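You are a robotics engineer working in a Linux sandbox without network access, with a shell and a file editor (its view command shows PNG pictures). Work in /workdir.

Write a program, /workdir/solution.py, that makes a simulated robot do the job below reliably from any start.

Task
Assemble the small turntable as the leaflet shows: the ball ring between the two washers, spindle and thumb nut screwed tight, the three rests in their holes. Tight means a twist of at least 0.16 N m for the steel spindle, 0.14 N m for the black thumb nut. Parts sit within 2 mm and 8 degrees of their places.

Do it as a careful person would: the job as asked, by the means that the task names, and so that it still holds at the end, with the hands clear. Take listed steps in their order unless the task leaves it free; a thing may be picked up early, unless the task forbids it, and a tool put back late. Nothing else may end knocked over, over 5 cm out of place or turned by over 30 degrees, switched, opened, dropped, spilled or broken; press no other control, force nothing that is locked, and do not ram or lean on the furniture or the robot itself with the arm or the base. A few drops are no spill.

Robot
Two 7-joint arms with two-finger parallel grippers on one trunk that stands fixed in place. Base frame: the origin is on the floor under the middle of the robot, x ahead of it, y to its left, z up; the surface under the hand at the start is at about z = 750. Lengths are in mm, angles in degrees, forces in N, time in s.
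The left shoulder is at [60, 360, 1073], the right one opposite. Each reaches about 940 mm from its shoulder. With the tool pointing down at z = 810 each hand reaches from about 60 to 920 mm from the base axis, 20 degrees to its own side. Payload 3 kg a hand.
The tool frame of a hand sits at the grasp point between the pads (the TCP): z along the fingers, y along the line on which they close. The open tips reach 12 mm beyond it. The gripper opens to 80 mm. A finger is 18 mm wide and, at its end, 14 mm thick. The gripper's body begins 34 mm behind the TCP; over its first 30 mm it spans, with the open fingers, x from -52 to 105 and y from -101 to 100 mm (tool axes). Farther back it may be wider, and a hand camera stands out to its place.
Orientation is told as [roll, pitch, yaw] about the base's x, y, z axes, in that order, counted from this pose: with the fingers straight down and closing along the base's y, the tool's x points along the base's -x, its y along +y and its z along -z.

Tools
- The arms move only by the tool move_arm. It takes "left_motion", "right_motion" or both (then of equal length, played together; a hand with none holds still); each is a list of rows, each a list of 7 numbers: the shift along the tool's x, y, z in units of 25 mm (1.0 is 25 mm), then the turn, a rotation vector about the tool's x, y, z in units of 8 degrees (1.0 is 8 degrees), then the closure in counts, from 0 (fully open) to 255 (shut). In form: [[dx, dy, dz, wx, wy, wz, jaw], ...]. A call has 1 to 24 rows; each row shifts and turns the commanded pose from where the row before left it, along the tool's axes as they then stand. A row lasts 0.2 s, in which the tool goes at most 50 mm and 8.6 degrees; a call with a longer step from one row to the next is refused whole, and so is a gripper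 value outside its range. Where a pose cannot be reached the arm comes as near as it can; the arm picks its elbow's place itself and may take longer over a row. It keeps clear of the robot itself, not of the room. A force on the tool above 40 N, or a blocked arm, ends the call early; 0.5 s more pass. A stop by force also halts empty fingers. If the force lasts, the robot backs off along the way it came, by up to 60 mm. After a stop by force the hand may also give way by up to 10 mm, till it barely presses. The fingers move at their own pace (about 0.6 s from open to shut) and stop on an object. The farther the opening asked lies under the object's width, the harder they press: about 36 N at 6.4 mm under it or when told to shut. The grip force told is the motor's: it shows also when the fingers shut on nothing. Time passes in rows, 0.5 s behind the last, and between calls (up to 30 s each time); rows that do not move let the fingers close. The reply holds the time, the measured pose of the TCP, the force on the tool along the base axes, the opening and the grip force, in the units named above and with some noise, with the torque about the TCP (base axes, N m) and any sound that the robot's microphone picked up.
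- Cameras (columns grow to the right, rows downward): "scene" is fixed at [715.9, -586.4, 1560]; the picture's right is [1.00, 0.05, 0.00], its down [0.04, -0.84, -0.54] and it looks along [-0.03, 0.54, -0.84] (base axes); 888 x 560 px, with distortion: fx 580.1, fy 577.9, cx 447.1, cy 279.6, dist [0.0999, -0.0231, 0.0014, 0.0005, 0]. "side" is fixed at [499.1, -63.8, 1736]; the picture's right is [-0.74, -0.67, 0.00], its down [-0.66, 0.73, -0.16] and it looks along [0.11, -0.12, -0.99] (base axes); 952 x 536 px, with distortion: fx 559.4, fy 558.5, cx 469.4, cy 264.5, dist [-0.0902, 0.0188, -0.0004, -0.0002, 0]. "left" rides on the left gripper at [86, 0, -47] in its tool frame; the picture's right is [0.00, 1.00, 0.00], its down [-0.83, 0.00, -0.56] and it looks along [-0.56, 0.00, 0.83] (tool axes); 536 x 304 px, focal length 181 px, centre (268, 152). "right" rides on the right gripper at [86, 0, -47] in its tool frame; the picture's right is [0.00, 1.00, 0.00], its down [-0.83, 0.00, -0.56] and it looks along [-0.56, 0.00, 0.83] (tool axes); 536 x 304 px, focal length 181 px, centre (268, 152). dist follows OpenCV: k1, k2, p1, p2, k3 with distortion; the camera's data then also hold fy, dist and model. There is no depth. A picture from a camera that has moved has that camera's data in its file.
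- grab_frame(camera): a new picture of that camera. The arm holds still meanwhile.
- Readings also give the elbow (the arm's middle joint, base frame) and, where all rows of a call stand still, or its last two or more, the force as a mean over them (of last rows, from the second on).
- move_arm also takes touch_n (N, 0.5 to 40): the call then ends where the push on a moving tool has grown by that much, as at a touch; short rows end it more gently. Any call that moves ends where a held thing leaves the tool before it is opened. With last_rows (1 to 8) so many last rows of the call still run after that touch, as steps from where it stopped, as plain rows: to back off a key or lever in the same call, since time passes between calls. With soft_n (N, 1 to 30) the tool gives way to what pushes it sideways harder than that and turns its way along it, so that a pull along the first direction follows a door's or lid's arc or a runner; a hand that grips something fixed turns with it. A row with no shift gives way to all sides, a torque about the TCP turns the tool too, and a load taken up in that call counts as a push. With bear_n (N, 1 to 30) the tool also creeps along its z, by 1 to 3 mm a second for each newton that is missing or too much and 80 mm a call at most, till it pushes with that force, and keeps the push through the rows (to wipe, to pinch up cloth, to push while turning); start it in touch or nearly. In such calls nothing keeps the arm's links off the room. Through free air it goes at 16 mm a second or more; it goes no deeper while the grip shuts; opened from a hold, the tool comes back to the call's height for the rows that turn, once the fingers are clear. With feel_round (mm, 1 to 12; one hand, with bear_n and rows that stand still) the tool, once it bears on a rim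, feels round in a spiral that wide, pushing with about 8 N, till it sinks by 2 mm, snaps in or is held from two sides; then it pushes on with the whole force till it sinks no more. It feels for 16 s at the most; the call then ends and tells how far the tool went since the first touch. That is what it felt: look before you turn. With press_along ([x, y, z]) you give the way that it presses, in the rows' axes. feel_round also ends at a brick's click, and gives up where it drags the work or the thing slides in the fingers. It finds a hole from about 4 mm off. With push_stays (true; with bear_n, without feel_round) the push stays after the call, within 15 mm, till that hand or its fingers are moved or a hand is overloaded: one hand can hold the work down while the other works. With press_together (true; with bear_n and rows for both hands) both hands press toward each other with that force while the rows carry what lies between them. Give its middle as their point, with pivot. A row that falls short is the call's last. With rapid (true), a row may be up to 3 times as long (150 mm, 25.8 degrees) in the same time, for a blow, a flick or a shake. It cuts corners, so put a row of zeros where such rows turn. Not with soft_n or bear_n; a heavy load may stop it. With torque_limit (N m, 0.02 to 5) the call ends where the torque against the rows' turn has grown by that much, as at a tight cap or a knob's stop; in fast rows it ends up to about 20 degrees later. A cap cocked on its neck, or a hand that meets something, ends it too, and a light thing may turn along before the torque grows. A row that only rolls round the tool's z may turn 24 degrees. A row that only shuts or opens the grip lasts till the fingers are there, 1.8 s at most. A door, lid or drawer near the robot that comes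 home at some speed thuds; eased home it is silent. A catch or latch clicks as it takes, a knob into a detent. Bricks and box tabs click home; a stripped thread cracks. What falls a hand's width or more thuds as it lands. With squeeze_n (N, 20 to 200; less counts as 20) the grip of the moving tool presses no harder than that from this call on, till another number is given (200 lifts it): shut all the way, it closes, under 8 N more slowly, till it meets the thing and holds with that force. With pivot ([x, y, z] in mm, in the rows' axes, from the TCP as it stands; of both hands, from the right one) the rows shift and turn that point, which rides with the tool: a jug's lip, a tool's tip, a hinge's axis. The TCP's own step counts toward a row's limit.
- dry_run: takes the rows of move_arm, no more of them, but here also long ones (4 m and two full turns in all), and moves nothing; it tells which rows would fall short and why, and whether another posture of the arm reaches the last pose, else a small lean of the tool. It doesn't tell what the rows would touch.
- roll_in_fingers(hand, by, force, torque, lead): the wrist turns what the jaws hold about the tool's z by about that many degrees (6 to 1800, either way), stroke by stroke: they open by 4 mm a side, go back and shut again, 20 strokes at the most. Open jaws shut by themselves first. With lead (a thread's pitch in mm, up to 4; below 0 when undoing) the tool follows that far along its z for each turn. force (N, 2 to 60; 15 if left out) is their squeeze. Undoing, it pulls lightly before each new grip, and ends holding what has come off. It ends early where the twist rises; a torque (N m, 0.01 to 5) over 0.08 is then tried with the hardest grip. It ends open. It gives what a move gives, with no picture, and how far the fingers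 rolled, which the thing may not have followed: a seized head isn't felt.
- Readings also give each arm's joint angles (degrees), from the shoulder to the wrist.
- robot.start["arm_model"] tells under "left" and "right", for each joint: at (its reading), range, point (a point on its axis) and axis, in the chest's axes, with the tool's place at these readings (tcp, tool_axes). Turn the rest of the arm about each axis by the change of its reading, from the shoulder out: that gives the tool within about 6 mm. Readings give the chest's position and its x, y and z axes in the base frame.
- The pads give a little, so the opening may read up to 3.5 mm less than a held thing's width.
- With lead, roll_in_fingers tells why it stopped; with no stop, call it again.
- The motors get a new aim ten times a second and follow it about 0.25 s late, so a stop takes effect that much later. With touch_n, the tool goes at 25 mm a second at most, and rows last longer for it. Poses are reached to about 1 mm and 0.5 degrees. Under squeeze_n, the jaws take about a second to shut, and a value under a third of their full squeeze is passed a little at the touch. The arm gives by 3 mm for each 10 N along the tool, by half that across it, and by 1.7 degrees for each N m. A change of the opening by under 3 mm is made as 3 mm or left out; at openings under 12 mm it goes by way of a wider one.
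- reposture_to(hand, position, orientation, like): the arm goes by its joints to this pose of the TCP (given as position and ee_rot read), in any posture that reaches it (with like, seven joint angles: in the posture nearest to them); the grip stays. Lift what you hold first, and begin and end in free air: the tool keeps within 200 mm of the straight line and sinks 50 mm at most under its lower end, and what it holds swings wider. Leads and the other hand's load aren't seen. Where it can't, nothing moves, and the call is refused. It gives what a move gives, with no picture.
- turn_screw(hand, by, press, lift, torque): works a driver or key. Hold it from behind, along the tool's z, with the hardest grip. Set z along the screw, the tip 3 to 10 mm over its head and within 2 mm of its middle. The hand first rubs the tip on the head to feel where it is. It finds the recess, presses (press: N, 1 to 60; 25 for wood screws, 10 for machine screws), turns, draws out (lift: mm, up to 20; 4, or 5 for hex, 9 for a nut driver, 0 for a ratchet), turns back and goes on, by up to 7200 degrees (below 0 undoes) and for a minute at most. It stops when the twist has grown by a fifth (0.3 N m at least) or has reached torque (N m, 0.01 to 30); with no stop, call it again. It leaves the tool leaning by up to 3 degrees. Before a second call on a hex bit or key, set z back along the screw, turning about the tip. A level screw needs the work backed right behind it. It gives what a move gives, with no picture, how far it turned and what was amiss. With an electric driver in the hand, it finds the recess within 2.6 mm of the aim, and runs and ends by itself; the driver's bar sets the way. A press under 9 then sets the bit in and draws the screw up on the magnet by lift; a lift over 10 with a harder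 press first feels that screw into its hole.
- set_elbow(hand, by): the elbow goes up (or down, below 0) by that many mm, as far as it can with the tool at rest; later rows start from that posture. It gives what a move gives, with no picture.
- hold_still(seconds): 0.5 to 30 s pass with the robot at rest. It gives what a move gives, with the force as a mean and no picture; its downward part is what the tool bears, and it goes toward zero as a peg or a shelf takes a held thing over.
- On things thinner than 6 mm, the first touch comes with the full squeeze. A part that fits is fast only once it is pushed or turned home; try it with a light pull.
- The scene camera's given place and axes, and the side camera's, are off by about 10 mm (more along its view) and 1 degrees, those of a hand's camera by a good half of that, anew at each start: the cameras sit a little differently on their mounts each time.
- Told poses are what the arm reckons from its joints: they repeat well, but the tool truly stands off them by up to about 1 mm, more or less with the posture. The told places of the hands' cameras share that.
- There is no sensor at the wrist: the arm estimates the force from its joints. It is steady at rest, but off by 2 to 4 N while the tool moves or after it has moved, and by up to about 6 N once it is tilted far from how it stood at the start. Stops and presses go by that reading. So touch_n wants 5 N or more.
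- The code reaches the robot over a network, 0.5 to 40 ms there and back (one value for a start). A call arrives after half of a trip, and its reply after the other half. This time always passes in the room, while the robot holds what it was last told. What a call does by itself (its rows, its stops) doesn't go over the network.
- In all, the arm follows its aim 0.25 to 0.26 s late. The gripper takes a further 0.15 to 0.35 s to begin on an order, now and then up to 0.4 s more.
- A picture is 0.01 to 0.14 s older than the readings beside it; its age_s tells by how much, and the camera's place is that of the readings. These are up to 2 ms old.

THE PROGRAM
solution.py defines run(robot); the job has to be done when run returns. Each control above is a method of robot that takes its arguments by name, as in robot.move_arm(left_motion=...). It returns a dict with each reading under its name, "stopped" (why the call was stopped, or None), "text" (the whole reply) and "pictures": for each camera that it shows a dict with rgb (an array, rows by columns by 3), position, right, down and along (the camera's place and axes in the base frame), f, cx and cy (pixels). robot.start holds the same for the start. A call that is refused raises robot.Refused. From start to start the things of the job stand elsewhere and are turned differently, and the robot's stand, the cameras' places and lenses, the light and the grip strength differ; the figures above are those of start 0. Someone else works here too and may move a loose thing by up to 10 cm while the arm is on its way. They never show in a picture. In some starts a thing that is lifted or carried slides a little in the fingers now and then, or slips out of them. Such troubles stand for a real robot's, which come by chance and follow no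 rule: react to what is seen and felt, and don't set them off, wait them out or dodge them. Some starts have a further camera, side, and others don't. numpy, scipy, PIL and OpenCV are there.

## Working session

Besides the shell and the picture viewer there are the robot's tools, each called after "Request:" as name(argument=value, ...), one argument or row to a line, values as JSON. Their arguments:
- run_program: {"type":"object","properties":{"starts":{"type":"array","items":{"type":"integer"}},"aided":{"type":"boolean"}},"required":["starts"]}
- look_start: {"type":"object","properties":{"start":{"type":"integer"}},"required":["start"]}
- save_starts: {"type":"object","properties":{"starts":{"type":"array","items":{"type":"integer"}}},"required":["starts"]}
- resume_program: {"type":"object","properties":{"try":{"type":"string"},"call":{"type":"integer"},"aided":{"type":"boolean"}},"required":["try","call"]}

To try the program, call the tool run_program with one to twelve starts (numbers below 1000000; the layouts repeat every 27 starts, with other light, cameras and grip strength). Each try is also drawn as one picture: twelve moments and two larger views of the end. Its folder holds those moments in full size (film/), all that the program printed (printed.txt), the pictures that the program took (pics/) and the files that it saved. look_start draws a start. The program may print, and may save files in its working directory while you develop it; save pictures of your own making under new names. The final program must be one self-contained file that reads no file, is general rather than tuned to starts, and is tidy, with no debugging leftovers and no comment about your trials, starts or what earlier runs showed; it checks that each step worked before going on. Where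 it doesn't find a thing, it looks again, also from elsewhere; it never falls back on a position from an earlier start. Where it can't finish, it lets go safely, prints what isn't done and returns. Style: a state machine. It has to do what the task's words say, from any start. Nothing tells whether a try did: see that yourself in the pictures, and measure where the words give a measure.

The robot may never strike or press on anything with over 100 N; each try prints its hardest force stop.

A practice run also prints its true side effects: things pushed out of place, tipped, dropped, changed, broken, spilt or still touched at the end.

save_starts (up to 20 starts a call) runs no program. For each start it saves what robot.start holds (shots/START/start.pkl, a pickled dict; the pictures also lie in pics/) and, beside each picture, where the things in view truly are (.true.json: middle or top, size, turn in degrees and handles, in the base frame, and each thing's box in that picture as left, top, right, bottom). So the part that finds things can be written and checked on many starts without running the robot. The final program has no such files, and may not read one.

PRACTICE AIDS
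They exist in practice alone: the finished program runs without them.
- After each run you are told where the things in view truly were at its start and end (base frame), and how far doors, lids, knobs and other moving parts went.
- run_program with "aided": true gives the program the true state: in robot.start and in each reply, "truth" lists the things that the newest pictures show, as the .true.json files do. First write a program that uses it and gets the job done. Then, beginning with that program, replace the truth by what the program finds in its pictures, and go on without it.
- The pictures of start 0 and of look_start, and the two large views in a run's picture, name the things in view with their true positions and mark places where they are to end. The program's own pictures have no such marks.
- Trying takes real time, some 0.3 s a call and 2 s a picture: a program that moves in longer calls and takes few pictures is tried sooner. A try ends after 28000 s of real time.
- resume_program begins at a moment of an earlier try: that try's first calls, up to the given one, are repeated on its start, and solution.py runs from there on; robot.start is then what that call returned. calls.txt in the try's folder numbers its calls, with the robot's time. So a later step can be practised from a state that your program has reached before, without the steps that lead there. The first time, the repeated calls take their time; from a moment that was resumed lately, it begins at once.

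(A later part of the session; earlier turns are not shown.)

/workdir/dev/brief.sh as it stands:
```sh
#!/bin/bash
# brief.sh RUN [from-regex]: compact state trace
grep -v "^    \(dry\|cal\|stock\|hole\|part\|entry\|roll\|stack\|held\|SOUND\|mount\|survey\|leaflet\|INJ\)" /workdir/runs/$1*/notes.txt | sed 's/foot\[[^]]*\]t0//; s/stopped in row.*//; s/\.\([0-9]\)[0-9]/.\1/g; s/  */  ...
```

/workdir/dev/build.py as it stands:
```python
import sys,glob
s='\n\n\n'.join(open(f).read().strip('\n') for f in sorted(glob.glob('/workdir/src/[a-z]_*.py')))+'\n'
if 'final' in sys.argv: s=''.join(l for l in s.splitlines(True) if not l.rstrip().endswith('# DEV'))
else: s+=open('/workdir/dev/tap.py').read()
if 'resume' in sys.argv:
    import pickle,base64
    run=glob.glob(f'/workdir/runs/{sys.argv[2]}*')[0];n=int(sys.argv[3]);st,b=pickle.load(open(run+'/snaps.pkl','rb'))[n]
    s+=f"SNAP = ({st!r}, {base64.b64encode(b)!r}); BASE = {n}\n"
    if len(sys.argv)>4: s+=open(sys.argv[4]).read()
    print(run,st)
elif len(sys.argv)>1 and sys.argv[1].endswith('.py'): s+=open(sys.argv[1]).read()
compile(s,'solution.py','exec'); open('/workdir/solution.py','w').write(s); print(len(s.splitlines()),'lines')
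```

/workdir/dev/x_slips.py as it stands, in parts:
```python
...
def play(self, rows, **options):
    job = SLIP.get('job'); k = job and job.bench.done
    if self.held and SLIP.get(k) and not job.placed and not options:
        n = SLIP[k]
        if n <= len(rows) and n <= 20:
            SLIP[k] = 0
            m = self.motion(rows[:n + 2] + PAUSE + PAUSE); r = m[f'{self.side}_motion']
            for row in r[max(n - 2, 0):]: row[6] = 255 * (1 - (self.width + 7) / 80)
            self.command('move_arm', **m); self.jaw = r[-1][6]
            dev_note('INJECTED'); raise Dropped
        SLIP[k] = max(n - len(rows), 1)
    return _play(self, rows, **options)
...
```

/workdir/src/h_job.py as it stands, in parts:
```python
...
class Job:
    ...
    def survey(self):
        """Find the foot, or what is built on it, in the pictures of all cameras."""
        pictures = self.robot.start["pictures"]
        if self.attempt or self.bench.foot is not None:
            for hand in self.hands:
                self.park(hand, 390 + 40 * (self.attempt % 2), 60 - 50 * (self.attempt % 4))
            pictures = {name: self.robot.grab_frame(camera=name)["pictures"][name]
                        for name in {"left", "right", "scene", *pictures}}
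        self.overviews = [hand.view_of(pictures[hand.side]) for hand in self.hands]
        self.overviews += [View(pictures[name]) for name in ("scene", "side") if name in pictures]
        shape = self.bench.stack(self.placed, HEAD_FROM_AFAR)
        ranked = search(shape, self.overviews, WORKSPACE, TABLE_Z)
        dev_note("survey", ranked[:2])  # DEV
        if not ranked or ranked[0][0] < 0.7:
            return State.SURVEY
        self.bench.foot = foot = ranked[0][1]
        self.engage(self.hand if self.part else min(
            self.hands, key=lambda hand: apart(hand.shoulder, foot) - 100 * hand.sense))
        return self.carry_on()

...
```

Request:
run_program(
  starts=[6000,6001,6002,6003,6004,6005,6006,6007,6008,6009,6010,6011],
  aided=false,
)

```text
start 6000: the program ran to its end; ended at 779 s after 319 calls; force stops 0; side effects: none; picture: runs/064_start6000/film.png
truly, at the start (base frame, mm): iron turntable foot middle [567.0, -35.0, 767.0], turned -48.0 degrees; steel washer middle [724.0, -140.0, 776.0], turned -21.0 degrees; brass ball ring middle [772.0, -12.0, 777.0], turned -21.0 degrees; steel washer middle [748.0, -76.0, 776.0], turned -21.0 degrees; turntable head middle [534.0, 232.0, 761.0], turned 180.0 degrees; red pot rest middle [821.0, -93.0, 777.0], turned -21.0 degrees; red pot rest middle [805.0, -136.0, 777.0], turned -21.0 degrees; red pot rest middle [788.0, -179.0, 777.0], turned -21.0 degrees; steel spindle middle [845.0, -29.0, 791.0], turned 159.0 degrees; black thumb nut middle [455.0, 25.0, 755.0], turned 132.0 degrees; parts holder middle [784.0, -89.0, 763.0], turned -21.0 degrees
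truly, at the end (base frame, mm): iron turntable foot middle [567.0, -36.0, 767.0], turned -49.0 degrees; steel washer middle [567.0, -37.0, 798.0], turned -8.0 degrees; brass ball ring middle [567.0, -37.0, 803.0], turned -16.0 degrees; steel washer middle [567.0, -37.0, 808.0], turned -17.0 degrees; turntable head middle [567.0, -37.0, 821.0], turned 161.0 degrees; red pot rest middle [551.0, -85.0, 830.0], turned -22.0 degrees; red pot rest middle [534.0, 0.0, 830.0], turned -50.0 degrees; red pot rest middle [616.0, -27.0, 830.0], turned -5.0 degrees; steel spindle middle [567.0, -36.0, 809.0], turned -90.0 degrees; black thumb nut middle [567.0, -36.0, 840.0], turned -170.0 degrees
The spindle is tight: the twist rose to 0.28 N m.
The nut is tight: the twist rose to 0.26 N m.
The turntable is assembled.

start 6001: the program ran to its end; ended at 760 s after 271 calls; force stops 0; side effects: none; picture: runs/064_start6001/film.png
truly, at the start (base frame, mm): iron turntable foot middle [701.0, -11.0, 767.0], turned 32.0 degrees; steel washer middle [752.0, -240.0, 776.0], turned -23.0 degrees; brass ball ring middle [806.0, -115.0, 777.0], turned -23.0 degrees; steel washer middle [779.0, -178.0, 776.0], turned -23.0 degrees; turntable head middle [561.0, -129.0, 761.0], turned -52.0 degrees; red pot rest middle [851.0, -197.0, 777.0], turned -23.0 degrees; red pot rest middle [833.0, -240.0, 777.0], turned -23.0 degrees; red pot rest middle [815.0, -282.0, 777.0], turned -23.0 degrees; steel spindle middle [878.0, -135.0, 791.0], turned 157.0 degrees; black thumb nut middle [460.0, -28.0, 755.0], turned -55.0 degrees; small turntable leaflet middle [788.0, 193.0, 883.0], turned -49.0 degrees
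truly, at the end (base frame, mm): iron turntable foot middle [700.0, -11.0, 767.0], turned 31.0 degrees; steel washer middle [700.0, -11.0, 798.0], turned -9.0 degrees; brass ball ring middle [700.0, -11.0, 803.0], turned -9.0 degrees; steel washer middle [700.0, -11.0, 808.0], turned -9.0 degrees; turntable head middle [700.0, -11.0, 821.0], turned -51.0 degrees; red pot rest middle [654.0, 7.0, 830.0], turned -23.0 degrees; red pot rest middle [708.0, -61.0, 830.0], turned 22.0 degrees; red pot rest middle [739.0, 20.0, 830.0], turned -7.0 degrees; steel spindle middle [700.0, -11.0, 809.0], turned -92.0 degrees; black thumb nut middle [700.0, -11.0, 840.0], turned -71.0 degrees; door middle [511.0, 935.0, 999.0], turned to 0.0 degrees (shut 0.0, open 100.0)
truly, parts that move: door turns from 0 (shut) to 100 (open) degrees: 0 at the start, 0 to 0 on the way, 0 at the end
The spindle is tight: the twist rose to 0.28 N m.
The nut is tight: the twist rose to 0.26 N m.
The turntable is assembled.

start 6002: the program ran to its end; ended at 891 s after 352 calls; force stops 0; side effects: none; picture: runs/064_start6002/film.png
truly, at the start (base frame, mm): iron turntable foot middle [687.0, 108.0, 767.0], turned 60.0 degrees; steel washer middle [687.0, -72.0, 776.0], turned -44.0 degrees; brass ball ring middle [782.0, 25.0, 777.0], turned -44.0 degrees; steel washer middle [734.0, -23.0, 776.0], turned -44.0 degrees; turntable head middle [517.0, 221.0, 761.0], turned -34.0 degrees; red pot rest middle [794.0, -68.0, 777.0], turned -44.0 degrees; red pot rest middle [762.0, -101.0, 777.0], turned -44.0 degrees; red pot rest middle [730.0, -134.0, 777.0], turned -44.0 degrees; steel spindle middle [842.0, -20.0, 791.0], turned 136.0 degrees; black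 thumb nut middle [498.0, 4.0, 755.0], turned 165.0 degrees; small turntable leaflet middle [862.0, 213.0, 883.0], turned -43.0 degrees; parts holder middle [762.0, -50.0, 763.0], turned -44.0 degrees
truly, at the end (base frame, mm): iron turntable foot middle [686.0, 108.0, 767.0], turned 59.0 degrees; steel washer middle [686.0, 108.0, 798.0], turned -33.0 degrees; brass ball ring middle [686.0, 108.0, 803.0], turned -48.0 degrees; steel washer middle [686.0, 108.0, 808.0], turned -48.0 degrees; turntable head middle [686.0, 108.0, 821.0], turned -28.0 degrees; red pot rest middle [709.0, 152.0, 830.0], turned -29.0 degrees; red pot rest middle [636.0, 106.0, 830.0], turned -29.0 degrees; red pot rest middle [713.0, 65.0, 830.0], turned 32.0 degrees; steel spindle middle [686.0, 108.0, 809.0], turned -113.0 degrees; black thumb nut middle [686.0, 108.0, 840.0], turned -168.0 degrees
The spindle is tight: the twist rose to 0.28 N m.
The nut is tight: the twist rose to 0.26 N m.
The turntable is assembled.

start 6003: the program ran to its end; ended at 918 s after 384 calls; force stops 0; side effects: none; picture: runs/064_start6003/film.png
truly, at the start (base frame, mm): iron turntable foot middle [677.0, 127.0, 767.0], turned -144.0 degrees; steel washer middle [666.0, -106.0, 776.0], turned -47.0 degrees; brass ball ring middle [765.0, -13.0, 777.0], turned -47.0 degrees; steel washer middle [716.0, -60.0, 776.0], turned -47.0 degrees; turntable head middle [482.0, 202.0, 761.0], turned -138.0 degrees; red pot rest middle [773.0, -107.0, 777.0], turned -47.0 degrees; red pot rest middle [740.0, -138.0, 777.0], turned -47.0 degrees; red pot rest middle [706.0, -170.0, 777.0], turned -47.0 degrees; steel spindle middle [823.0, -61.0, 791.0], turned 133.0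 degrees; black thumb nut middle [586.0, -30.0, 755.0], turned -82.0 degrees; small turntable leaflet middle [818.0, 321.0, 883.0], turned -56.0 degrees; parts holder middle [742.0, -87.0, 763.0], turned -47.0 degrees
truly, at the end (base frame, mm): iron turntable foot middle [674.0, 127.0, 767.0], turned -144.0 degrees; steel washer middle [674.0, 127.0, 798.0], turned -53.0 degrees; brass ball ring middle [674.0, 127.0, 803.0], turned -47.0 degrees; steel washer middle [674.0, 127.0, 808.0], turned -31.0 degrees; turntable head middle [674.0, 127.0, 821.0], turned -138.0 degrees; red pot rest middle [690.0, 175.0, 830.0], turned -137.0 degrees; red pot rest middle [708.0, 90.0, 830.0], turned -77.0 degrees; red pot rest middle [625.0, 117.0, 830.0], turned -24.0 degrees; steel spindle middle [674.0, 127.0, 809.0], turned -100.0 degrees; black thumb nut middle [674.0, 127.0, 840.0], turned -33.0 degrees
The spindle is tight: the twist rose to 0.28 N m.
The nut is tight: the twist rose to 0.26 N m.
The rest has slipped out of the fingers.
The turntable is assembled.

start 6004: the program ran to its end; ended at 754 s after 315 calls; force stops 0; side effects: none; picture: runs/064_start6004/film.png
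truly, at the start (base frame, mm): iron turntable foot middle [642.0, 36.0, 767.0], turned -44.0 degrees; steel washer middle [644.0, -202.0, 776.0], turned -35.0 degrees; brass ball ring middle [722.0, -91.0, 777.0], turned -35.0 degrees; steel washer middle [683.0, -146.0, 776.0], turned -35.0 degrees; turntable head middle [434.0, 124.0, 761.0], turned -52.0 degrees; red pot rest middle [749.0, -181.0, 777.0], turned -35.0 degrees; red pot rest middle [723.0, -218.0, 777.0], turned -35.0 degrees; red pot rest middle [696.0, -256.0, 777.0], turned -35.0 degrees; steel spindle middle [789.0, -125.0, 791.0], turned 145.0 degrees; black thumb nut middle [571.0, -111.0, 755.0], turned -28.0 degrees; parts holder middle [714.0, -168.0, 763.0], turned -35.0 degrees; small turntable leaflet middle [912.0, 154.0, 883.0], turned -30.0 degrees
truly, at the end (base frame, mm): iron turntable foot middle [640.0, 36.0, 767.0], turned -45.0 degrees; steel washer middle [641.0, 37.0, 808.0], turned -46.0 degrees; brass ball ring middle [641.0, 37.0, 803.0], turned -49.0 degrees; steel washer middle [641.0, 37.0, 798.0], turned -49.0 degrees; turntable head middle [641.0, 36.0, 821.0], turned -68.0 degrees; red pot rest middle [687.0, 55.0, 830.0], turned -20.0 degrees; red pot rest middle [601.0, 67.0, 830.0], turned -50.0 degrees; red pot rest middle [634.0, -13.0, 830.0], turned -6.0 degrees; steel spindle middle [640.0, 36.0, 809.0], turned -88.0 degrees; black thumb nut middle [640.0, 36.0, 840.0], turned -13.0 degrees
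The spindle is tight: the twist rose to 0.28 N m.
The nut is tight: the twist rose to 0.26 N m.
The turntable is assembled.

start 6005: the program ran to its end; ended at 1702 s after 657 calls; force stops 0; side effects: none; picture: runs/064_start6005/film.png
truly, at the start (base frame, mm): iron turntable foot middle [588.0, 113.0, 767.0], turned 127.0 degrees; steel washer middle [665.0, -146.0, 776.0], turned -13.0 degrees; brass ball ring middle [695.0, -14.0, 777.0], turned -13.0 degrees; steel washer middle [680.0, -80.0, 776.0], turned -13.0 degrees; turntable head middle [500.0, 293.0, 761.0], turned 119.0 degrees; red pot rest middle [754.0, -87.0, 777.0], turned -13.0 degrees; red pot rest middle [744.0, -131.0, 777.0], turned -13.0 degrees; red pot rest middle [734.0, -176.0, 777.0], turned -13.0 degrees; steel spindle middle [769.0, -20.0, 791.0], turned 167.0 degrees; black thumb nut middle [466.0, 38.0, 755.0], turned -24.0 degrees; parts holder middle [717.0, -88.0, 763.0], turned -13.0 degrees
truly, at the end (base frame, mm): iron turntable foot middle [546.0, 185.0, 767.0], turned 128.0 degrees; steel washer middle [546.0, 185.0, 808.0], turned 7.0 degrees; brass ball ring middle [546.0, 185.0, 803.0], turned -6.0 degrees; steel washer middle [546.0, 185.0, 798.0], turned -6.0 degrees; turntable head middle [546.0, 185.0, 821.0], turned 120.0 degrees; red pot rest middle [545.0, 235.0, 830.0], turned 10.0 degrees; red pot rest middle [503.0, 160.0, 830.0], turned -89.0 degrees; red pot rest middle [589.0, 160.0, 830.0], turned -21.0 degrees; steel spindle middle [546.0, 185.0, 809.0], turned -161.0 degrees; black thumb nut middle [546.0, 185.0, 840.0], turned -15.0 degrees
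The spindle has slipped out of the fingers.
The spindle is tight: the twist rose to 0.27 N m.
The washer has slipped out of the fingers.
The nut is tight: the twist rose to 0.26 N m.
The rest has slipped out of the fingers.
The rest has slipped out of the fingers.
The turntable is assembled.

start 6006: the program ran to its end; ended at 807 s after 326 calls; force stops 0; side effects: none; picture: runs/064_start6006/film.png
truly, at the start (base frame, mm): iron turntable foot middle [692.0, 64.0, 767.0], turned -135.0 degrees; steel washer middle [668.0, -167.0, 776.0], turned -48.0 degrees; brass ball ring middle [768.0, -76.0, 777.0], turned -48.0 degrees; steel washer middle [718.0, -121.0, 776.0], turned -48.0 degrees; turntable head middle [420.0, 102.0, 761.0], turned -15.0 degrees; red pot rest middle [775.0, -169.0, 777.0], turned -48.0 degrees; red pot rest middle [741.0, -200.0, 777.0], turned -48.0 degrees; red pot rest middle [707.0, -231.0, 777.0], turned -48.0 degrees; steel spindle middle [825.0, -124.0, 791.0], turned 132.0 degrees; black thumb nut middle [533.0, -57.0, 755.0], turned 1.0 degrees; small turntable leaflet middle [799.0, 286.0, 883.0], turned -45.0 degrees; parts holder middle [743.0, -149.0, 763.0], turned -48.0 degrees
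truly, at the end (base frame, mm): iron turntable foot middle [691.0, 64.0, 767.0], turned -136.0 degrees; steel washer middle [691.0, 64.0, 808.0], turned -17.0 degrees; brass ball ring middle [691.0, 64.0, 803.0], turned -33.0 degrees; steel washer middle [691.0, 64.0, 798.0], turned -38.0 degrees; turntable head middle [691.0, 64.0, 821.0], turned -29.0 degrees; red pot rest middle [717.0, 21.0, 830.0], turned 28.0 degrees; red pot rest middle [716.0, 108.0, 830.0], turned -33.0 degrees; red pot rest middle [641.0, 63.0, 830.0], turned -33.0 degrees; steel spindle middle [691.0, 64.0, 809.0], turned -117.0 degrees; black thumb nut middle [691.0, 64.0, 840.0], turned 28.0 degrees
The spindle is tight: the twist rose to 0.28 N m.
The nut is tight: the twist rose to 0.26 N m.
The turntable is assembled.

start 6007: the program ran to its end; ended at 777 s after 314 calls; force stops 0; side effects: none; picture: runs/064_start6007/film.png
truly, at the start (base frame, mm): iron turntable foot middle [654.0, 28.0, 767.0], turned -64.0 degrees; steel washer middle [684.0, -204.0, 776.0], turned -26.0 degrees; brass ball ring middle [745.0, -82.0, 777.0], turned -26.0 degrees; steel washer middle [715.0, -143.0, 776.0], turned -26.0 degrees; turntable head middle [508.0, 159.0, 761.0], turned 29.0 degrees; red pot rest middle [785.0, -167.0, 777.0], turned -26.0 degrees; red pot rest middle [765.0, -208.0, 777.0], turned -26.0 degrees; red pot rest middle [744.0, -249.0, 777.0], turned -26.0 degrees; steel spindle middle [816.0, -106.0, 791.0], turned 154.0 degrees; black thumb nut middle [577.0, -110.0, 755.0], turned -163.0 degrees; parts holder middle [749.0, -160.0, 763.0], turned -26.0 degrees; small turntable leaflet middle [881.0, 110.0, 883.0], turned -46.0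 degrees
truly, at the end (base frame, mm): iron turntable foot middle [653.0, 27.0, 767.0], turned -69.0 degrees; steel washer middle [654.0, 27.0, 798.0], turned -12.0 degrees; brass ball ring middle [653.0, 27.0, 803.0], turned -18.0 degrees; steel washer middle [653.0, 27.0, 808.0], turned -12.0 degrees; turntable head middle [653.0, 27.0, 821.0], turned 14.0 degrees; red pot rest middle [701.0, 13.0, 830.0], turned -28.0 degrees; red pot rest middle [641.0, 75.0, 830.0], turned 41.0 degrees; red pot rest middle [617.0, -7.0, 830.0], turned -12.0 degrees; steel spindle middle [653.0, 27.0, 809.0], turned -99.0 degrees; black thumb nut middle [653.0, 27.0, 840.0], turned -178.0 degrees
The spindle is tight: the twist rose to 0.28 N m.
The nut is tight: the twist rose to 0.26 N m.
The turntable is assembled.

start 6008: the program ran to its end; ended at 824 s after 313 calls; force stops 0; side effects: none; picture: runs/064_start6008/film.png
truly, at the start (base frame, mm): iron turntable foot middle [583.0, -137.0, 767.0], turned 125.0 degrees; steel washer middle [695.0, -301.0, 776.0], turned -30.0 degrees; brass ball ring middle [764.0, -183.0, 777.0], turned -30.0 degrees; steel washer middle [730.0, -242.0, 776.0], turned -30.0 degrees; turntable head middle [508.0, 51.0, 761.0], turned -57.0 degrees; red pot rest middle [799.0, -271.0, 777.0], turned -30.0 degrees; red pot rest middle [776.0, -311.0, 777.0], turned -30.0 degrees; red pot rest middle [752.0, -350.0, 777.0], turned -30.0 degrees; steel spindle middle [833.0, -212.0, 791.0], turned 150.0 degrees; black thumb nut middle [414.0, -76.0, 755.0], turned -84.0 degrees; parts holder middle [763.0, -261.0, 763.0], turned -30.0 degrees
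truly, at the end (base frame, mm): iron turntable foot middle [582.0, -137.0, 767.0], turned 123.0 degrees; steel washer middle [582.0, -137.0, 808.0], turned -118.0 degrees; brass ball ring middle [582.0, -137.0, 803.0], turned -33.0 degrees; steel washer middle [582.0, -137.0, 798.0], turned -33.0 degrees; turntable head middle [582.0, -137.0, 821.0], turned -90.0 degrees; red pot rest middle [632.0, -137.0, 830.0], turned -30.0 degrees; red pot rest middle [557.0, -93.0, 830.0], turned -84.0 degrees; red pot rest middle [557.0, -180.0, 830.0], turned 0.0 degrees; steel spindle middle [582.0, -137.0, 809.0], turned -85.0 degrees; black thumb nut middle [582.0, -137.0, 840.0], turned -88.0 degrees; door middle [475.0, 899.0, 999.0], turned to 0.0 degrees (shut 0.0, open 100.0); door lever middle [679.0, 695.0, 1021.0], turned to -0.0 degrees (shut 0.0, open 40.0)
truly, parts that move: door lever turns from 0 (shut) to 40 (open) degrees: -0 at the start, -0 to -0 on the way, -0 at the end; door turns from 0 (shut) to 100 (open) degrees: 0 at the start, 0 to 0 on the way, 0 at the end
The spindle is tight: the twist rose to 0.28 N m.
The washer has slipped out of the fingers.
The nut is tight: the twist rose to 0.26 N m.
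The turntable is assembled.

start 6009: the program ran to its end; ended at 772 s after 325 calls; force stops 0; side effects: none; picture: runs/064_start6009/film.png
truly, at the start (base frame, mm): iron turntable foot middle [655.0, 41.0, 767.0], turned 93.0 degrees; steel washer middle [689.0, -171.0, 776.0], turned -42.0 degrees; brass ball ring middle [780.0, -70.0, 777.0], turned -42.0 degrees; steel washer middle [735.0, -121.0, 776.0], turned -42.0 degrees; turntable head middle [533.0, 199.0, 761.0], turned 38.0 degrees; red pot rest middle [796.0, -163.0, 777.0], turned -42.0 degrees; red pot rest middle [765.0, -197.0, 777.0], turned -42.0 degrees; red pot rest middle [734.0, -231.0, 777.0], turned -42.0 degrees; steel spindle middle [842.0, -113.0, 791.0], turned 138.0 degrees; black thumb nut middle [520.0, -25.0, 755.0], turned 135.0 degrees; parts holder middle [763.0, -146.0, 763.0], turned -42.0 degrees; small turntable leaflet middle [891.0, 148.0, 883.0], turned -40.0 degrees
truly, at the end (base frame, mm): iron turntable foot middle [655.0, 40.0, 767.0], turned 92.0 degrees; steel washer middle [656.0, 40.0, 798.0], turned -30.0 degrees; brass ball ring middle [656.0, 40.0, 803.0], turned -30.0 degrees; steel washer middle [656.0, 40.0, 808.0], turned -30.0 degrees; turntable head middle [656.0, 40.0, 821.0], turned 21.0 degrees; red pot rest middle [705.0, 33.0, 830.0], turned -28.0 degrees; red pot rest middle [637.0, 87.0, 830.0], turned 17.0 degrees; red pot rest middle [624.0, 2.0, 830.0], turned -27.0 degrees; steel spindle middle [655.0, 40.0, 809.0], turned -111.0 degrees; black thumb nut middle [655.0, 40.0, 840.0], turned 148.0 degrees
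The spindle is tight: the twist rose to 0.28 N m.
The nut is tight: the twist rose to 0.26 N m.
The turntable is assembled.

start 6010: the program ran to its end; ended at 759 s after 268 calls; force stops 0; side effects: none; picture: runs/064_start6010/film.png
truly, at the start (base frame, mm): iron turntable foot middle [650.0, -29.0, 767.0], turned -104.0 degrees; steel washer middle [655.0, -259.0, 776.0], turned -55.0 degrees; brass ball ring middle [767.0, -181.0, 777.0], turned -55.0 degrees; steel washer middle [711.0, -220.0, 776.0], turned -55.0 degrees; turntable head middle [411.0, 22.0, 761.0], turned 142.0 degrees; red pot rest middle [761.0, -275.0, 777.0], turned -55.0 degrees; red pot rest middle [724.0, -301.0, 777.0], turned -55.0 degrees; red pot rest middle [686.0, -328.0, 777.0], turned -55.0 degrees; steel spindle middle [817.0, -236.0, 791.0], turned 125.0 degrees; black thumb nut middle [582.0, -144.0, 755.0], turned 174.0 degrees; small turntable leaflet middle [831.0, 125.0, 883.0], turned -35.0 degrees; parts holder middle [733.0, -251.0, 763.0], turned -55.0 degrees
truly, at the end (base frame, mm): iron turntable foot middle [649.0, -29.0, 767.0], turned -106.0 degrees; steel washer middle [650.0, -29.0, 808.0], turned -41.0 degrees; brass ball ring middle [650.0, -29.0, 803.0], turned -41.0 degrees; steel washer middle [650.0, -29.0, 798.0], turned -41.0 degrees; turntable head middle [650.0, -29.0, 821.0], turned 127.0 degrees; red pot rest middle [643.0, 20.0, 830.0], turned -10.0 degrees; red pot rest middle [610.0, -60.0, 830.0], turned -40.0 degrees; red pot rest middle [696.0, -49.0, 830.0], turned -41.0 degrees; steel spindle middle [649.0, -29.0, 809.0], turned -109.0 degrees; black thumb nut middle [649.0, -29.0, 840.0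], turned 142.0 degrees; door middle [511.0, 935.0, 999.0], turned to 0.0 degrees (shut 0.0, open 100.0)
truly, parts that move: door turns from 0 (shut) to 100 (open) degrees: 0 at the start, 0 to 0 on the way, 0 at the end
The spindle is tight: the twist rose to 0.28 N m.
The nut is tight: the twist rose to 0.26 N m.
The turntable is assembled.

start 6011: the program ran to its end; ended at 903 s after 384 calls; force stops 0; side effects: none; picture: runs/064_start6011/film.png
truly, at the start (base frame, mm): iron turntable foot middle [397.0, 76.0, 767.0], turned 134.0 degrees; steel washer middle [722.0, -139.0, 776.0], turned -30.0 degrees; brass ball ring middle [789.0, -21.0, 777.0], turned -30.0 degrees; steel washer middle [756.0, -80.0, 776.0], turned -30.0 degrees; turntable head middle [534.0, 189.0, 761.0], turned -151.0 degrees; red pot rest middle [825.0, -108.0, 777.0], turned -30.0 degrees; red pot rest middle [802.0, -148.0, 777.0], turned -30.0 degrees; red pot rest middle [780.0, -188.0, 777.0], turned -30.0 degrees; steel spindle middle [859.0, -49.0, 791.0], turned 150.0 degrees; black thumb nut middle [540.0, -112.0, 755.0], turned -14.0 degrees; parts holder middle [789.0, -99.0, 763.0], turned -30.0 degrees
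truly, at the end (base frame, mm): iron turntable foot middle [397.0, 75.0, 767.0], turned 131.0 degrees; steel washer middle [397.0, 75.0, 798.0], turned 16.0 degrees; brass ball ring middle [397.0, 75.0, 803.0], turned 3.0 degrees; steel washer middle [397.0, 75.0, 808.0], turned 16.0 degrees; turntable head middle [397.0, 75.0, 821.0], turned -135.0 degrees; red pot rest middle [349.0, 61.0, 830.0], turned 0.0 degrees; red pot rest middle [410.0, 123.0, 830.0], turned 16.0 degrees; red pot rest middle [433.0, 40.0, 830.0], turned -128.0 degrees; steel spindle middle [397.0, 75.0, 809.0], turned 95.0 degrees; black thumb nut middle [397.0, 75.0, 840.0], turned 0.0 degrees
The spindle is tight: the twist rose to 0.28 N m.
The nut is tight: the twist rose to 0.26 N m.
The rest has slipped out of the fingers.
The turntable is assembled.
```

View /workdir/runs/064_start6005/film.png

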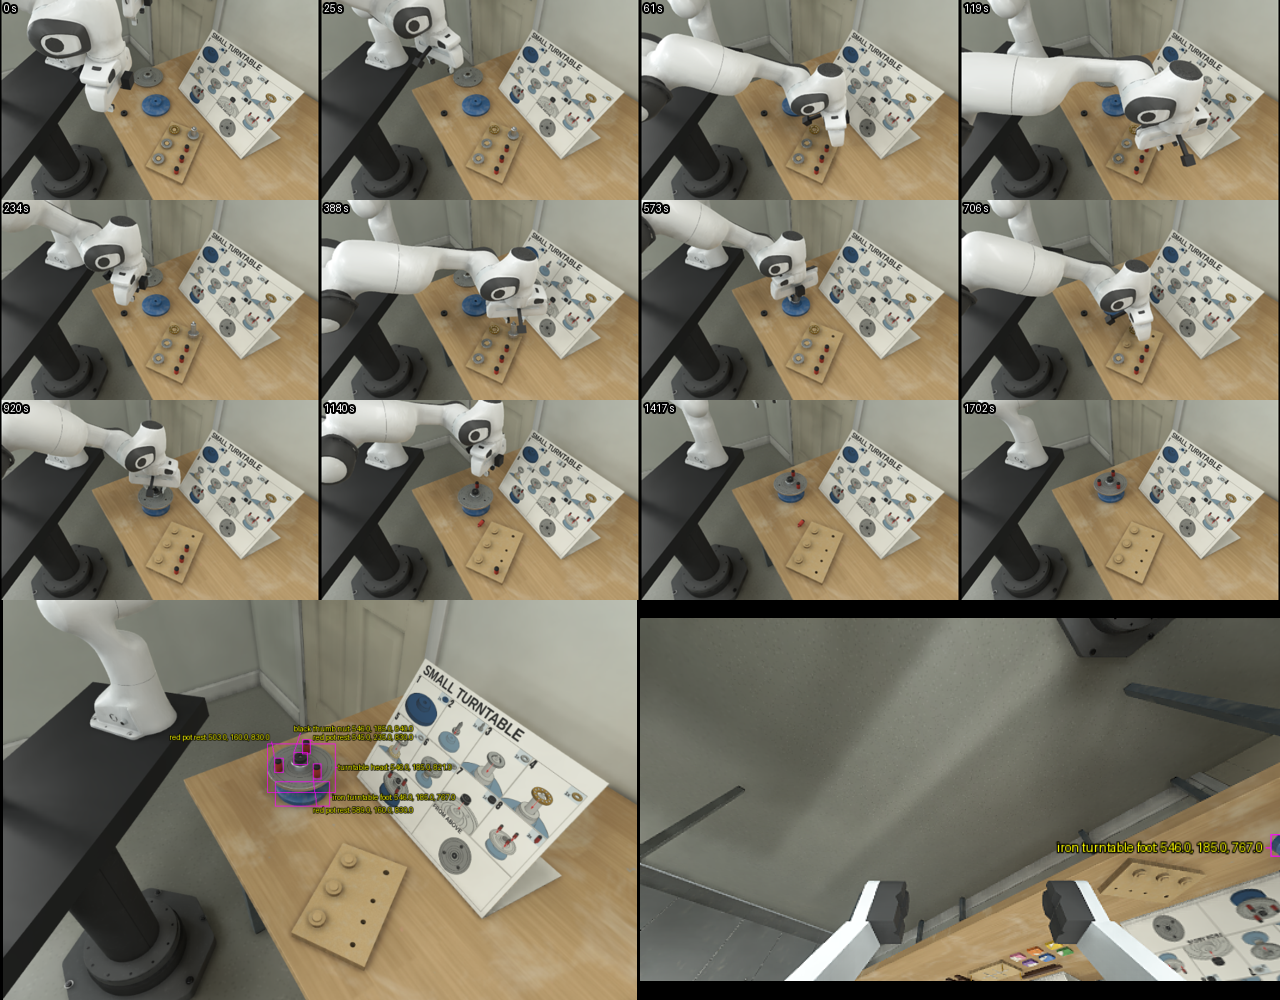

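```bash
cd /workdir; python dev/build.py
```

```text
2109 lines
```

Request:
run_program(
  starts=[6005],
  aided=true,
)

```text
start 6005: the program ran to its end; ended at 1749 s after 598 calls; force stops 0; side effects: none; picture: runs/065_start6005/film.png
truly, at the start (base frame, mm): iron turntable foot middle [588.0, 113.0, 767.0], turned 127.0 degrees; steel washer middle [665.0, -146.0, 776.0], turned -13.0 degrees; brass ball ring middle [695.0, -14.0, 777.0], turned -13.0 degrees; steel washer middle [680.0, -80.0, 776.0], turned -13.0 degrees; turntable head middle [500.0, 293.0, 761.0], turned 119.0 degrees; red pot rest middle [754.0, -87.0, 777.0], turned -13.0 degrees; red pot rest middle [744.0, -131.0, 777.0], turned -13.0 degrees; red pot rest middle [734.0, -176.0, 777.0], turned -13.0 degrees; steel spindle middle [769.0, -20.0, 791.0], turned 167.0 degrees; black thumb nut middle [466.0, 38.0, 755.0], turned -24.0 degrees; parts holder middle [717.0, -88.0, 763.0], turned -13.0 degrees
truly, at the end (base frame, mm): iron turntable foot middle [587.0, 113.0, 767.0], turned 126.0 degrees; steel washer middle [588.0, 113.0, 808.0], turned 12.0 degrees; brass ball ring middle [588.0, 113.0, 803.0], turned -5.0 degrees; steel washer middle [588.0, 113.0, 798.0], turned -5.0 degrees; turntable head middle [587.0, 113.0, 821.0], turned 99.0 degrees; red pot rest middle [605.0, 159.0, 830.0], turned 3.0 degrees; red pot rest middle [618.0, 74.0, 830.0], turned -57.0 degrees; red pot rest middle [957.0, -291.0, 758.0], turned 125.0 degrees; steel spindle middle [587.0, 113.0, 809.0], turned -67.0 degrees; black thumb nut middle [587.0, 113.0, 840.0], turned -11.0 degrees
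The spindle is tight: the twist rose to 0.28 N m.
The nut is tight: the twist rose to 0.26 N m.
The rest has slipped out of the fingers.
Not finished: PLAN was tried 10 times. Still to fit: rest.
```

```bash
cd /workdir; cp old/final_c.py solution.py; W=190 dev/brief.sh 065 | sed -n '/7 rest PLAN/,$p' | head -110
```

```text
#257 t668 7 rest PLAN rest[606, 159, 830]t0 rest[744, -131, 777]t0 rest[734, -176, 777]t0
 plan 27.5 ([ 745.9 -131.9 782. ] 30.0 0) (right (16 32.0 25) 0)
#257 t668 7 rest APPROACH 
#261 t677 7 rest GRASP rest[606, 159, 830]t0 rest[744, -131, 777]t0 rest[734, -176, 777]t0
 grasp [-0.3 -0.0 -0.4 ] 15.3 30.3
#265 t684 7 rest ALIGN 
 goal 15.3 ([618.2 73.9 834.8] -15.0 -0.2) 0
 rise 0.3
#269 t690 7 rest SEAT rest[606, 159, 830]t0 rest[619, 73, 874]t0 rest[734, -176, 777]t0
 seat True [ 0.9 -0. -1.5 ] (0.9 -1.2 4.8) None
#273 t697 7 rest INSPECT rest[605, 159, 830]t0 rest[618, 74, 830]t0 rest[734, -176, 777]t0
 rise 0.0
 inspect [ 0.1 0.4 -0.5] 0.9 0.9
#276 t702 8 rest PLAN rest[605, 159, 830]t0 rest[618, 74, 830]t0 rest[734, -176, 777]t0
 plan 30.5 ([ 735.8 -177.0 782. ] 15.0 0) (right (16 32.0 25) 2)
#276 t702 8 rest APPROACH 
#280 t708 8 rest GRASP rest[605, 159, 830]t0 rest[618, 74, 830]t0 rest[734, -176, 777]t0
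 grasp [0.4 0.1 0. ] 15.1 30.6
#284 t714 8 rest ALIGN 
 goal 17.7 ([537.8 105.2 835.0] 45.0 -0.1) 2
#285 t716 8 rest RECOVER 
 DROPPED [ 734.4 -175.5 900.1] 
#286 t718 8 rest HUNT 
 hunt (([ 903.0 -290.2 759.6] 19.8 0.0) ([677.3 -63.4 747.6] 49.1 0.0) ([ 629.4 -274.8 745.6] 80.0 0.0) ([ 734.3 -176.4 765.2] 102.4 0.0) ([ 665.3 -132.5 752.4] 49.4 0.0))
 truth rest[605, 159, 830]t0 rest[618, 74, 830]t0 rest[957, -291, 758]t90
 hunt (([ 974.1 -279.0 757.6] 90.0 0.7) ([ 974.1 -279.1 757.6] 90.0 0.6) ([ 939.9 -303.6 757.8] 90.0 0.5) ([ 939.9 -303.6 757.8] 90.0 0.4) ([1093.7 -301.4 764.8] 0.0 0.2))
 hunt (([ 973.6 -278.6 757.5] 90.0 0.7) ([ 973.6 -278.6 757.5] 90.0 0.7) ([ 939.4 -303.3 757.5] 90.0 0.5) ([1110.2 -255.2 752.9] 90.0 0.2) ([1141.4 -215.7 759.2] 90.0 0.2))
 truth rest[605, 159, 830]t0 rest[618, 74, 830]t0 rest[957, -291, 758]t90
 hunt (([895.8 55.2 772.0] 48.1 0.1) ([731.7 124.8 786.0] 61.6 0.1) ([778.6 16.7 760.3] 90.0 0.0) ([907.3 7.1 775.2 ] 55.9 0.0) ([911.6 18.4 770.7] 90.0 0.0))
 truth rest[605, 159, 830]t0 rest[618, 74, 830]t0 rest[957, -291, 758]t90
 hunt (([627.5 180.8 773.3] 32.3 0.2) ([612.0 166.6 801.0] 90.0 0.2) ([608.3 162.5 806.3] 90.0 0.1) ([634.1 183.7 825.9 ] 90.0 0.1) ([657.0 75.2 822.1] 90.0 0.1))
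 truth rest[605, 159, 830]t0 rest[618, 74, 830]t0 rest[957, -291, 758]t90
 hunt (([ 680.4 -142.3 752.1] 48.5 0.0) ([ 557.2 -208.8 756.8 ] 69.1 0.0) ([ 555.5 -277.6 784.5] 65.4 0.0) ([ 555.1 -263.0 775.6] 0.0 0.0) ([ 533.1 -266.2 777.0] 31.2 0.0))
 truth rest[605, 159, 830]t0 rest[618, 74, 830]t0 rest[957, -291, 758]t90
 hunt (([ 973.6 -278.6 757.4] 90.0 0.7) ([ 973.5 -278.5 757.3] 90.0 0.7) ([ 939.2 -303.0 757.5] 90.0 0.5) ([ 939.2 -303.1 757.5] 90.0 0.5) ([ 973.1 -286.1 758.2] 90.0 0.1))
 hunt (([ 973.5 -278.8 757.6] 90.0 0.7) ([ 973.6 -278.8 757.6] 90.0 0.7) ([ 939.7 -302.9 757.4] 90.0 0.5) ([1141.5 -217.4 760.4] 90.0 0.2) ([1101.1 -255.8 756. ] 57.2 0.1))
 truth rest[605, 159, 830]t0 rest[618, 74, 830]t0 rest[957, -291, 758]t90
 found [ 957.3 -290.5 757.6] [-0.8 -0.5 0. ]
#341 t891 8 rest PLAN rest[605, 159, 830]t0 rest[618, 74, 830]t0 rest[957, -291, 758]t90
 plan inf None None
 slide [0. 0. 0.]
#342 t903 8 rest HUNT 
 hunt (([ 973.9 -278.7 757.4] 90.0 0.7) ([ 973.1 -277.6 757.5] 90.0 0.6) ([ 939.6 -303.0 757.5] 90.0 0.5) ([ 937.9 -298.6 757.5] 90.0 0.3) ([1115.8 -304.6 750.0] 20.3 0.2))
 truth rest[605, 159, 830]t0 rest[618, 74, 830]t0 rest[957, -291, 758]t90
 hunt (([1226.2 -268.5 759.9] 90.0 0.3) ([1186.2 -258.2 759.5] 90.0 0.2) ([1157.5 -238.0 794.6] 90.0 0.2) ([1202.6 -260.7 765.5] 90.0 0.2) ([1188.8 -245.6 781.2 ] 90.0 0.2))
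 truth rest[605, 159, 830]t0 rest[618, 74, 830]t0 rest[957, -291, 758]t90
 hunt (([916.5 40.0 770.7] 52.8 0.1) ([1024.6 -251.6 795.2] 90.0 0.1) ([908.8 17.4 777.0] 55.2 0.0) ([1017.5 -244.5 760.3] 0.0 0.0) ([890.6 31.5 757. ] 0.0 0.0))
 truth rest[605, 159, 830]t0 rest[618, 74, 830]t0 rest[957, -291, 758]t90
 hunt (([ 940.3 -302.7 757.1] 90.0 0.4) ([ 931.7 -286.8 758.6] 90.0 0.1) ([ 915.5 -288.8 768.9] 109.9 0.0) ([ 672.6 -272.1 756.3] 90.0 0.0) ([ 928.3 -284.1 782.6] 90.0 0.0))
 truth rest[605, 159, 830]t0 rest[618, 74, 830]t0 rest[957, -291, 758]t90
 found [ 957.6 -290.3 757.4] [-0.8 -0.5 0. ]
#369 t983 8 rest PLAN rest[605, 159, 830]t0 rest[618, 74, 830]t0 rest[957, -291, 758]t90
 plan inf None None
 slide [0. 0. 0.]
#370 t997 8 rest HUNT 
 hunt (([ 973.7 -278.7 757.7] 90.0 0.7) ([ 939.4 -303.3 757.8] 90.0 0.5) ([ 939.4 -303.2 757.8] 90.0 0.5) ([ 973.0 -277.5 757.7] 90.0 0.5) ([ 960.4 -286.0 744.4] 26.7 0.1))
 truth rest[605, 159, 830]t0 rest[618, 74, 830]t0 rest[957, -291, 758]t90
 hunt (([1231.4 -269. 755.3] 79.4 0.3) ([1178.3 -202.6 759.7] 90.0 0.2) ([1204.7 -258.1 774.2] 90.0 0.2) ([1175.5 -201.8 761.4] 90.0 0.2) ([1172.7 -257.2 787.3] 90.0 0.2))
 truth rest[605, 159, 830]t0 rest[618, 74, 830]t0 rest[957, -291, 758]t90
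 hunt (([ 972.0 -276.5 757.7 ] 90.0 0.3) ([ 971.3 -280.7 759.0] 79.5 0.2) ([ 952.5 -265.1 771.7] 115.1 0.1) ([ 956.8 -272.6 767.1] 72.2 0.1) ([1028.0 -249.9 755.5] 0.0 0.1))
 truth rest[605, 159, 830]t0 rest[618, 74, 830]t0 rest[957, -291, 758]t90
 hunt (([ 939.5 -303.3 758. ] 90.0 0.4) ([ 942.4 -304.8 757.1] 90.0 0.2) ([ 945.8 -264.5 758.2] 90.0 0.1) ([ 771.8 -133.0 746.0] 50.2 0.0) ([ 773.1 -168.9 757. ] 46.0 0.0))
 truth rest[605, 159, 830]t0 rest[618, 74, 830]t0 rest[957, -291, 758]t90
 found [ 957.4 -290.3 757.7] [-0.8 -0.5 0. ]
#397 t1076 8 rest PLAN rest[605, 159, 830]t0 rest[618, 74, 830]t0 rest[957, -291, 758]t90
 plan inf None None
 slide [0. 0. 0.]
#399 t1091 8 rest HUNT 
 hunt (([ 973.3 -278.7 757.6] 90.0 0.7) ([ 973.4 -278.7 757.6] 90.0 0.7) ([ 939.2 -303.0 757.5] 90.0 0.5) ([1140.7 -214.9 759.1] 90.0 0.2) ([ 957.4 -293.8 742.9] 23.1 0.1))
 truth rest[605, 159, 830]t0 rest[618, 74, 830]t0 rest[957, -291, 758]t90
 hunt (([ 972.5 -277. 758.3] 90.0 0.5) ([1198.3 -267.9 770.0] 90.0 0.2) ([1171.4 -200.5 761.8] 90.0 0.2) ([1152.7 -204.3 770.3] 90.0 0.2) ([1041.7 -243.1 773.4] 90.0 0.2))
 truth rest[605, 159, 830]t0 rest[618, 74, 830]t0 rest[957, -291, 758]t90
 hunt (([911.7 33.3 770.4] 50.6 0.1) ([890.9 27.9 759.6 ] 0.0 0.1) ([853.8 25.5 746.2 ] 41.8 0.0) ([898.0 0.3 773.8] 90.0 0.0) ([1029.9 -230.6 772.5 ] 24.3 0.0))
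 truth rest[605, 159, 830]t0 rest[618, 74, 830]t0 rest[957, -291, 758]t90
 hunt (([ 940.8 -304.1 757.8] 90.0 0.3) ([ 936.8 -283.4 764.9 ] 104.4 0.1) ([ 945.6 -299.7 762.5] 25.7 0.1) ([ 952.9 -306.6 766.2] 90.0 0.1) ([ 635.2 -199.1 741.7 ] 0.0 0.0))
 truth rest[605, 159, 830]t0 rest[618, 74, 830]t0 rest[957, -291, 758]t90
 found [ 957.1 -290.4 757.6] [-0.8 -0.5 -0. ]
#426 t1172 8 rest PLAN rest[605, 159, 830]t0 rest[618, 74, 830]t0 rest[957, -291, 758]t90
 plan inf None None
 slide [0. 0. 0.]
#427 t1184 8 rest HUNT 
 hunt (([ 973.6 -278.6 757.3 ] 90.0 0.7) ([ 973.2 -278. 757.2] 90.0 0.6) ([ 939.6 -303.0 757.3] 90.0 0.5) ([ 938.2 -300.2 757.5 ] 90.0 0.3) ([1110.8 -307.3 752.3 ] 20.7 0.2))
 truth rest[605, 159, 830]t0 rest[618, 74, 830]t0 rest[957, -291, 758]t90
 hunt (([1187.3 -258.1 758.5] 90.0 0.3) ([1225.3 -268.5 759.8] 90.0 0.3) ([1199.2 -260.2 775.7] 90.0 0.2) ([1177.1 -254.5 761.4] 57.6 0.2) ([1161.3 -244.1 791.5] 90.0 0.2))
 truth rest[605, 159, 830]t0 rest[618, 74, 830]t0 rest[957, -291, 758]t90
 hunt (([917.1 39.9 770.5] 53.0 0.1) ([1032.3 -246.3 777.4 ] 42.5 0.1) ([1021.9 -244.2 757.7] 0.0 0.1) ([859.5 10.6 763.7] 65.4 0.0) ([875.8 28.9 751.8] 90.0 0.0))
 truth rest[605, 159, 830]t0 rest[618, 74, 830]t0 rest[957, -291, 758]t90
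 hunt (([ 940.3 -302.3 757.2] 90.0 0.4) ([ 916.8 -286.7 773.3] 115.5 0.1) ([ 938.8 -284.4 760.0] 59.0 0.0) ([ 673.7 -268.1 747.4] 73.3 0.0) ([ 669.4 -293.9 772.9] 90.0 0.0))
 truth rest[605, 159, 830]t0 rest[618, 74, 830]t0 rest[957, -291, 758]t90
 found [ 957.4 -290.3 757.3 ] [-0.8 -0.5 0. ]
#454 t1263 8 rest PLAN rest[605, 159, 830]t0 rest[618, 74, 830]t0 rest[957, -291, 758]t90
 plan inf None None
 slide [0. 0. 0.]
#455 t1277 8 rest HUNT 
 hunt (([ 973.5 -278.4 757.6 ] 90.0 0.7) ([ 972.8 -277.5 757.5 ] 90.0 0.5) ([ 939.4 -303.0 757.5] 90.0 0.5) ([ 939.1 -302.5 757.5] 90.0 0.5) ([ 960.1 -285.5 742.8] 24.8 0.1))
 truth rest[605, 159, 830]t0 rest[618, 74, 830]t0 rest[957, -291, 758]t90
 hunt (([1223.2 -266.1 761.4] 90.0 0.3) ([1135.5 -215.2 761.9] 90.0 0.2) ([1178.8 -201.7 759.3] 90.0 0.2) ([1178. -202.6 758.6] 76.2 0.2) ([1231.7 -271.2 756.0] 90.0 0.2))
 truth rest[605, 159, 830]t0 rest[618, 74, 830]t0 rest[957, -291, 758]t90
 hunt (([ 971.4 -276.2 758.5] 90.0 0.3) ([ 971.7 -280.7 758.4] 78.8 0.2) ([ 950.6 -265.2 772.5] 116.7 0.2) ([ 956.0 -272.7 767.3] 70.9 0.1) ([1021.2 -257.2 759.4 ] 13.2 0.1))
 truth rest[605, 159, 830]t0 rest[618, 74, 830]t0 rest[957, -291, 758]t90
 hunt (([ 939.5 -302.9 757.7] 90.0 0.4) ([ 943.2 -305.2 756.6] 90.0 0.2) ([ 932.2 -287.3 758.6] 90.0 0.1) ([ 946.5 -264.4 758.1] 90.0 0.1) ([ 781.5 -137.3 758.2] 47.5 0.0))
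 truth rest[605, 159, 830]t0 rest[618, 74, 830]t0 rest[957, -291, 758]t90
 found [ 957.3 -290.1 757.6 ] [-0.8 -0.5 0. ]
#482 t1358 8 rest PLAN rest[605, 159, 830]t0 rest[618, 74, 830]t0 rest[957, -291, 758]t90
 plan inf None None
 slide [0. 0. 0.]
#484 t1372 8 rest HUNT 
 hunt (([ 973.5 -278.7 757.7 ] 90.0 0.7) ([ 973.5 -278.9 757.6] 90.0 0.7) ([ 939.1 -303.2 757.6] 90.0 0.5) ([ 952.2 -310.1 755.4] 90.0 0.2) ([1141.1 -217.0 759.8] 90.0 0.2))
 truth rest[605, 159, 830]t0 rest[618, 74, 830]t0 rest[957, -291, 758]t90
 hunt (([ 973.9 -278.3 756.6] 90.0 0.5) ([1203.4 -260.6 768.6] 90.0 0.2) ([1154.2 -256.0 771.6] 66.7 0.2) ([1173.7 -203.9 759.8] 90.0 0.2) ([1100.6 -257.4 762.1] 90.0 0.2))
```

```bash
cd /workdir; W=150 dev/brief.sh 065 | sed -n '1,/1 washer PLAN/p' | head -60; awk '{print $1,$2,$4}' runs/064_start6005/calls.txt | sed -n '15,125p' | paste -sd' ' | sed 's/move_arm/m/g; s/grab_frame/G/g; s/dry_run/d/g' | cut -c1-1600
```

```text
#0 t0 0 spindle SURVEY 
#2 t6 0 spindle CALIBRATE 
#10 t20 0 spindle TAKE_STOCK 
#15 t31 0 spindle PLAN spindle[769, -20, 791]t0
 plan 20.4 ([768.4 -20.5 798. ] 15.0 8) (right (20 36.0 41) None)
#15 t31 0 spindle APPROACH 
#19 t48 0 spindle GRASP spindle[769, -20, 791]t0
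 grasp [ 0.0 -0.1 0.1 ] 19.6 30.1
#23 t55 0 spindle ALIGN 
 goal 5.3 ([588.0 113.3 825.1 ] 45.0 8.0) None
 rise 0.1
#27 t61 0 spindle SEAT spindle[588, 113, 854]t0
 seat True [ 0.4 0.1 -0.4] (0.5 0.4 -1.4) 
#32 t68 0 spindle SCREW 
#46 t228 0 spindle INSPECT spindle[587, 113, 809]t0
 rise -0.0
 inspect [-0.8 -0.6 1.8] 0.4 0.8
#49 t234 1 washer PLAN washer[665, -146, 776]t0 washer[680, -80, 776]t0
15 31.7 G 16 49.3 m 17 50.6 m 18 52.2 m 19 52.2 G 20 53.4 m 21 54.7 m 22 56.0 m 23 58.3 m 24 59.4 m 25 61.1 m 26 62.9 m 27 64.0 m 28 66.7 m 29 66.7 G 30 70.4 m 31 70.4 G 32 74.2 m 33 74.2 G 34 109.5 m 35 111.4 m 36 111.4 G 37 115.1 m 38 115.2 G 39 118.9 m 40 118.9 G 41 150.5 m 42 151.8 m 43 151.8 G 44 155.5 m 45 155.5 G 46 159.3 m 47 159.3 G 48 189.4 m 49 190.9 m 50 190.9 G 51 194.6 m 52 194.7 G 53 198.4 m 54 198.4 G 55 233.7 m 56 235.6 m 57 235.6 G 58 239.4 m 59 239.4 G 60 243.3 m 61 243.3 G 62 278.6 m 63 280.9 m 64 281.0 G 65 284.7 m 66 284.7 G 67 288.4 m 68 288.4 G 69 323.8 m 70 325.7 m 71 325.7 G 72 329.4 m 73 329.4 G 74 333.1 m 75 333.2 G 76 368.1 m 77 380.1 d 78 380.1 d 79 380.2 d 80 380.3 d 81 380.4 d 82 380.4 d 83 380.5 d 84 380.6 d 85 380.7 d 86 386.3 m 87 387.0 m 88 388.1 m 89 388.9 m 90 388.9 G 91 390.0 m 92 392.3 m 93 393.4 m 94 395.1 m 95 395.2 d 96 397.1 m 97 400.4 m 98 402.0 m 99 402.0 G 100 402.2 d 101 403.3 m 102 404.8 m 103 406.1 m 104 407.4 m 105 408.8 m 106 409.9 m 107 411.4 m 108 413.6 m 109 414.7 m 110 415.4 m 111 416.5 m 112 418.8 m 113 479.7 roll_in_fingers 114 480.8 m 115 481.5 m 116 532.9 roll_in_fingers 117 534.0 m 118 535.4 m 119 536.7 m 120 537.4 m 121 573.1 roll_in_fingers 122 574.0 m 123 575.5 m 124 579.6 m 125 579.6 G
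```

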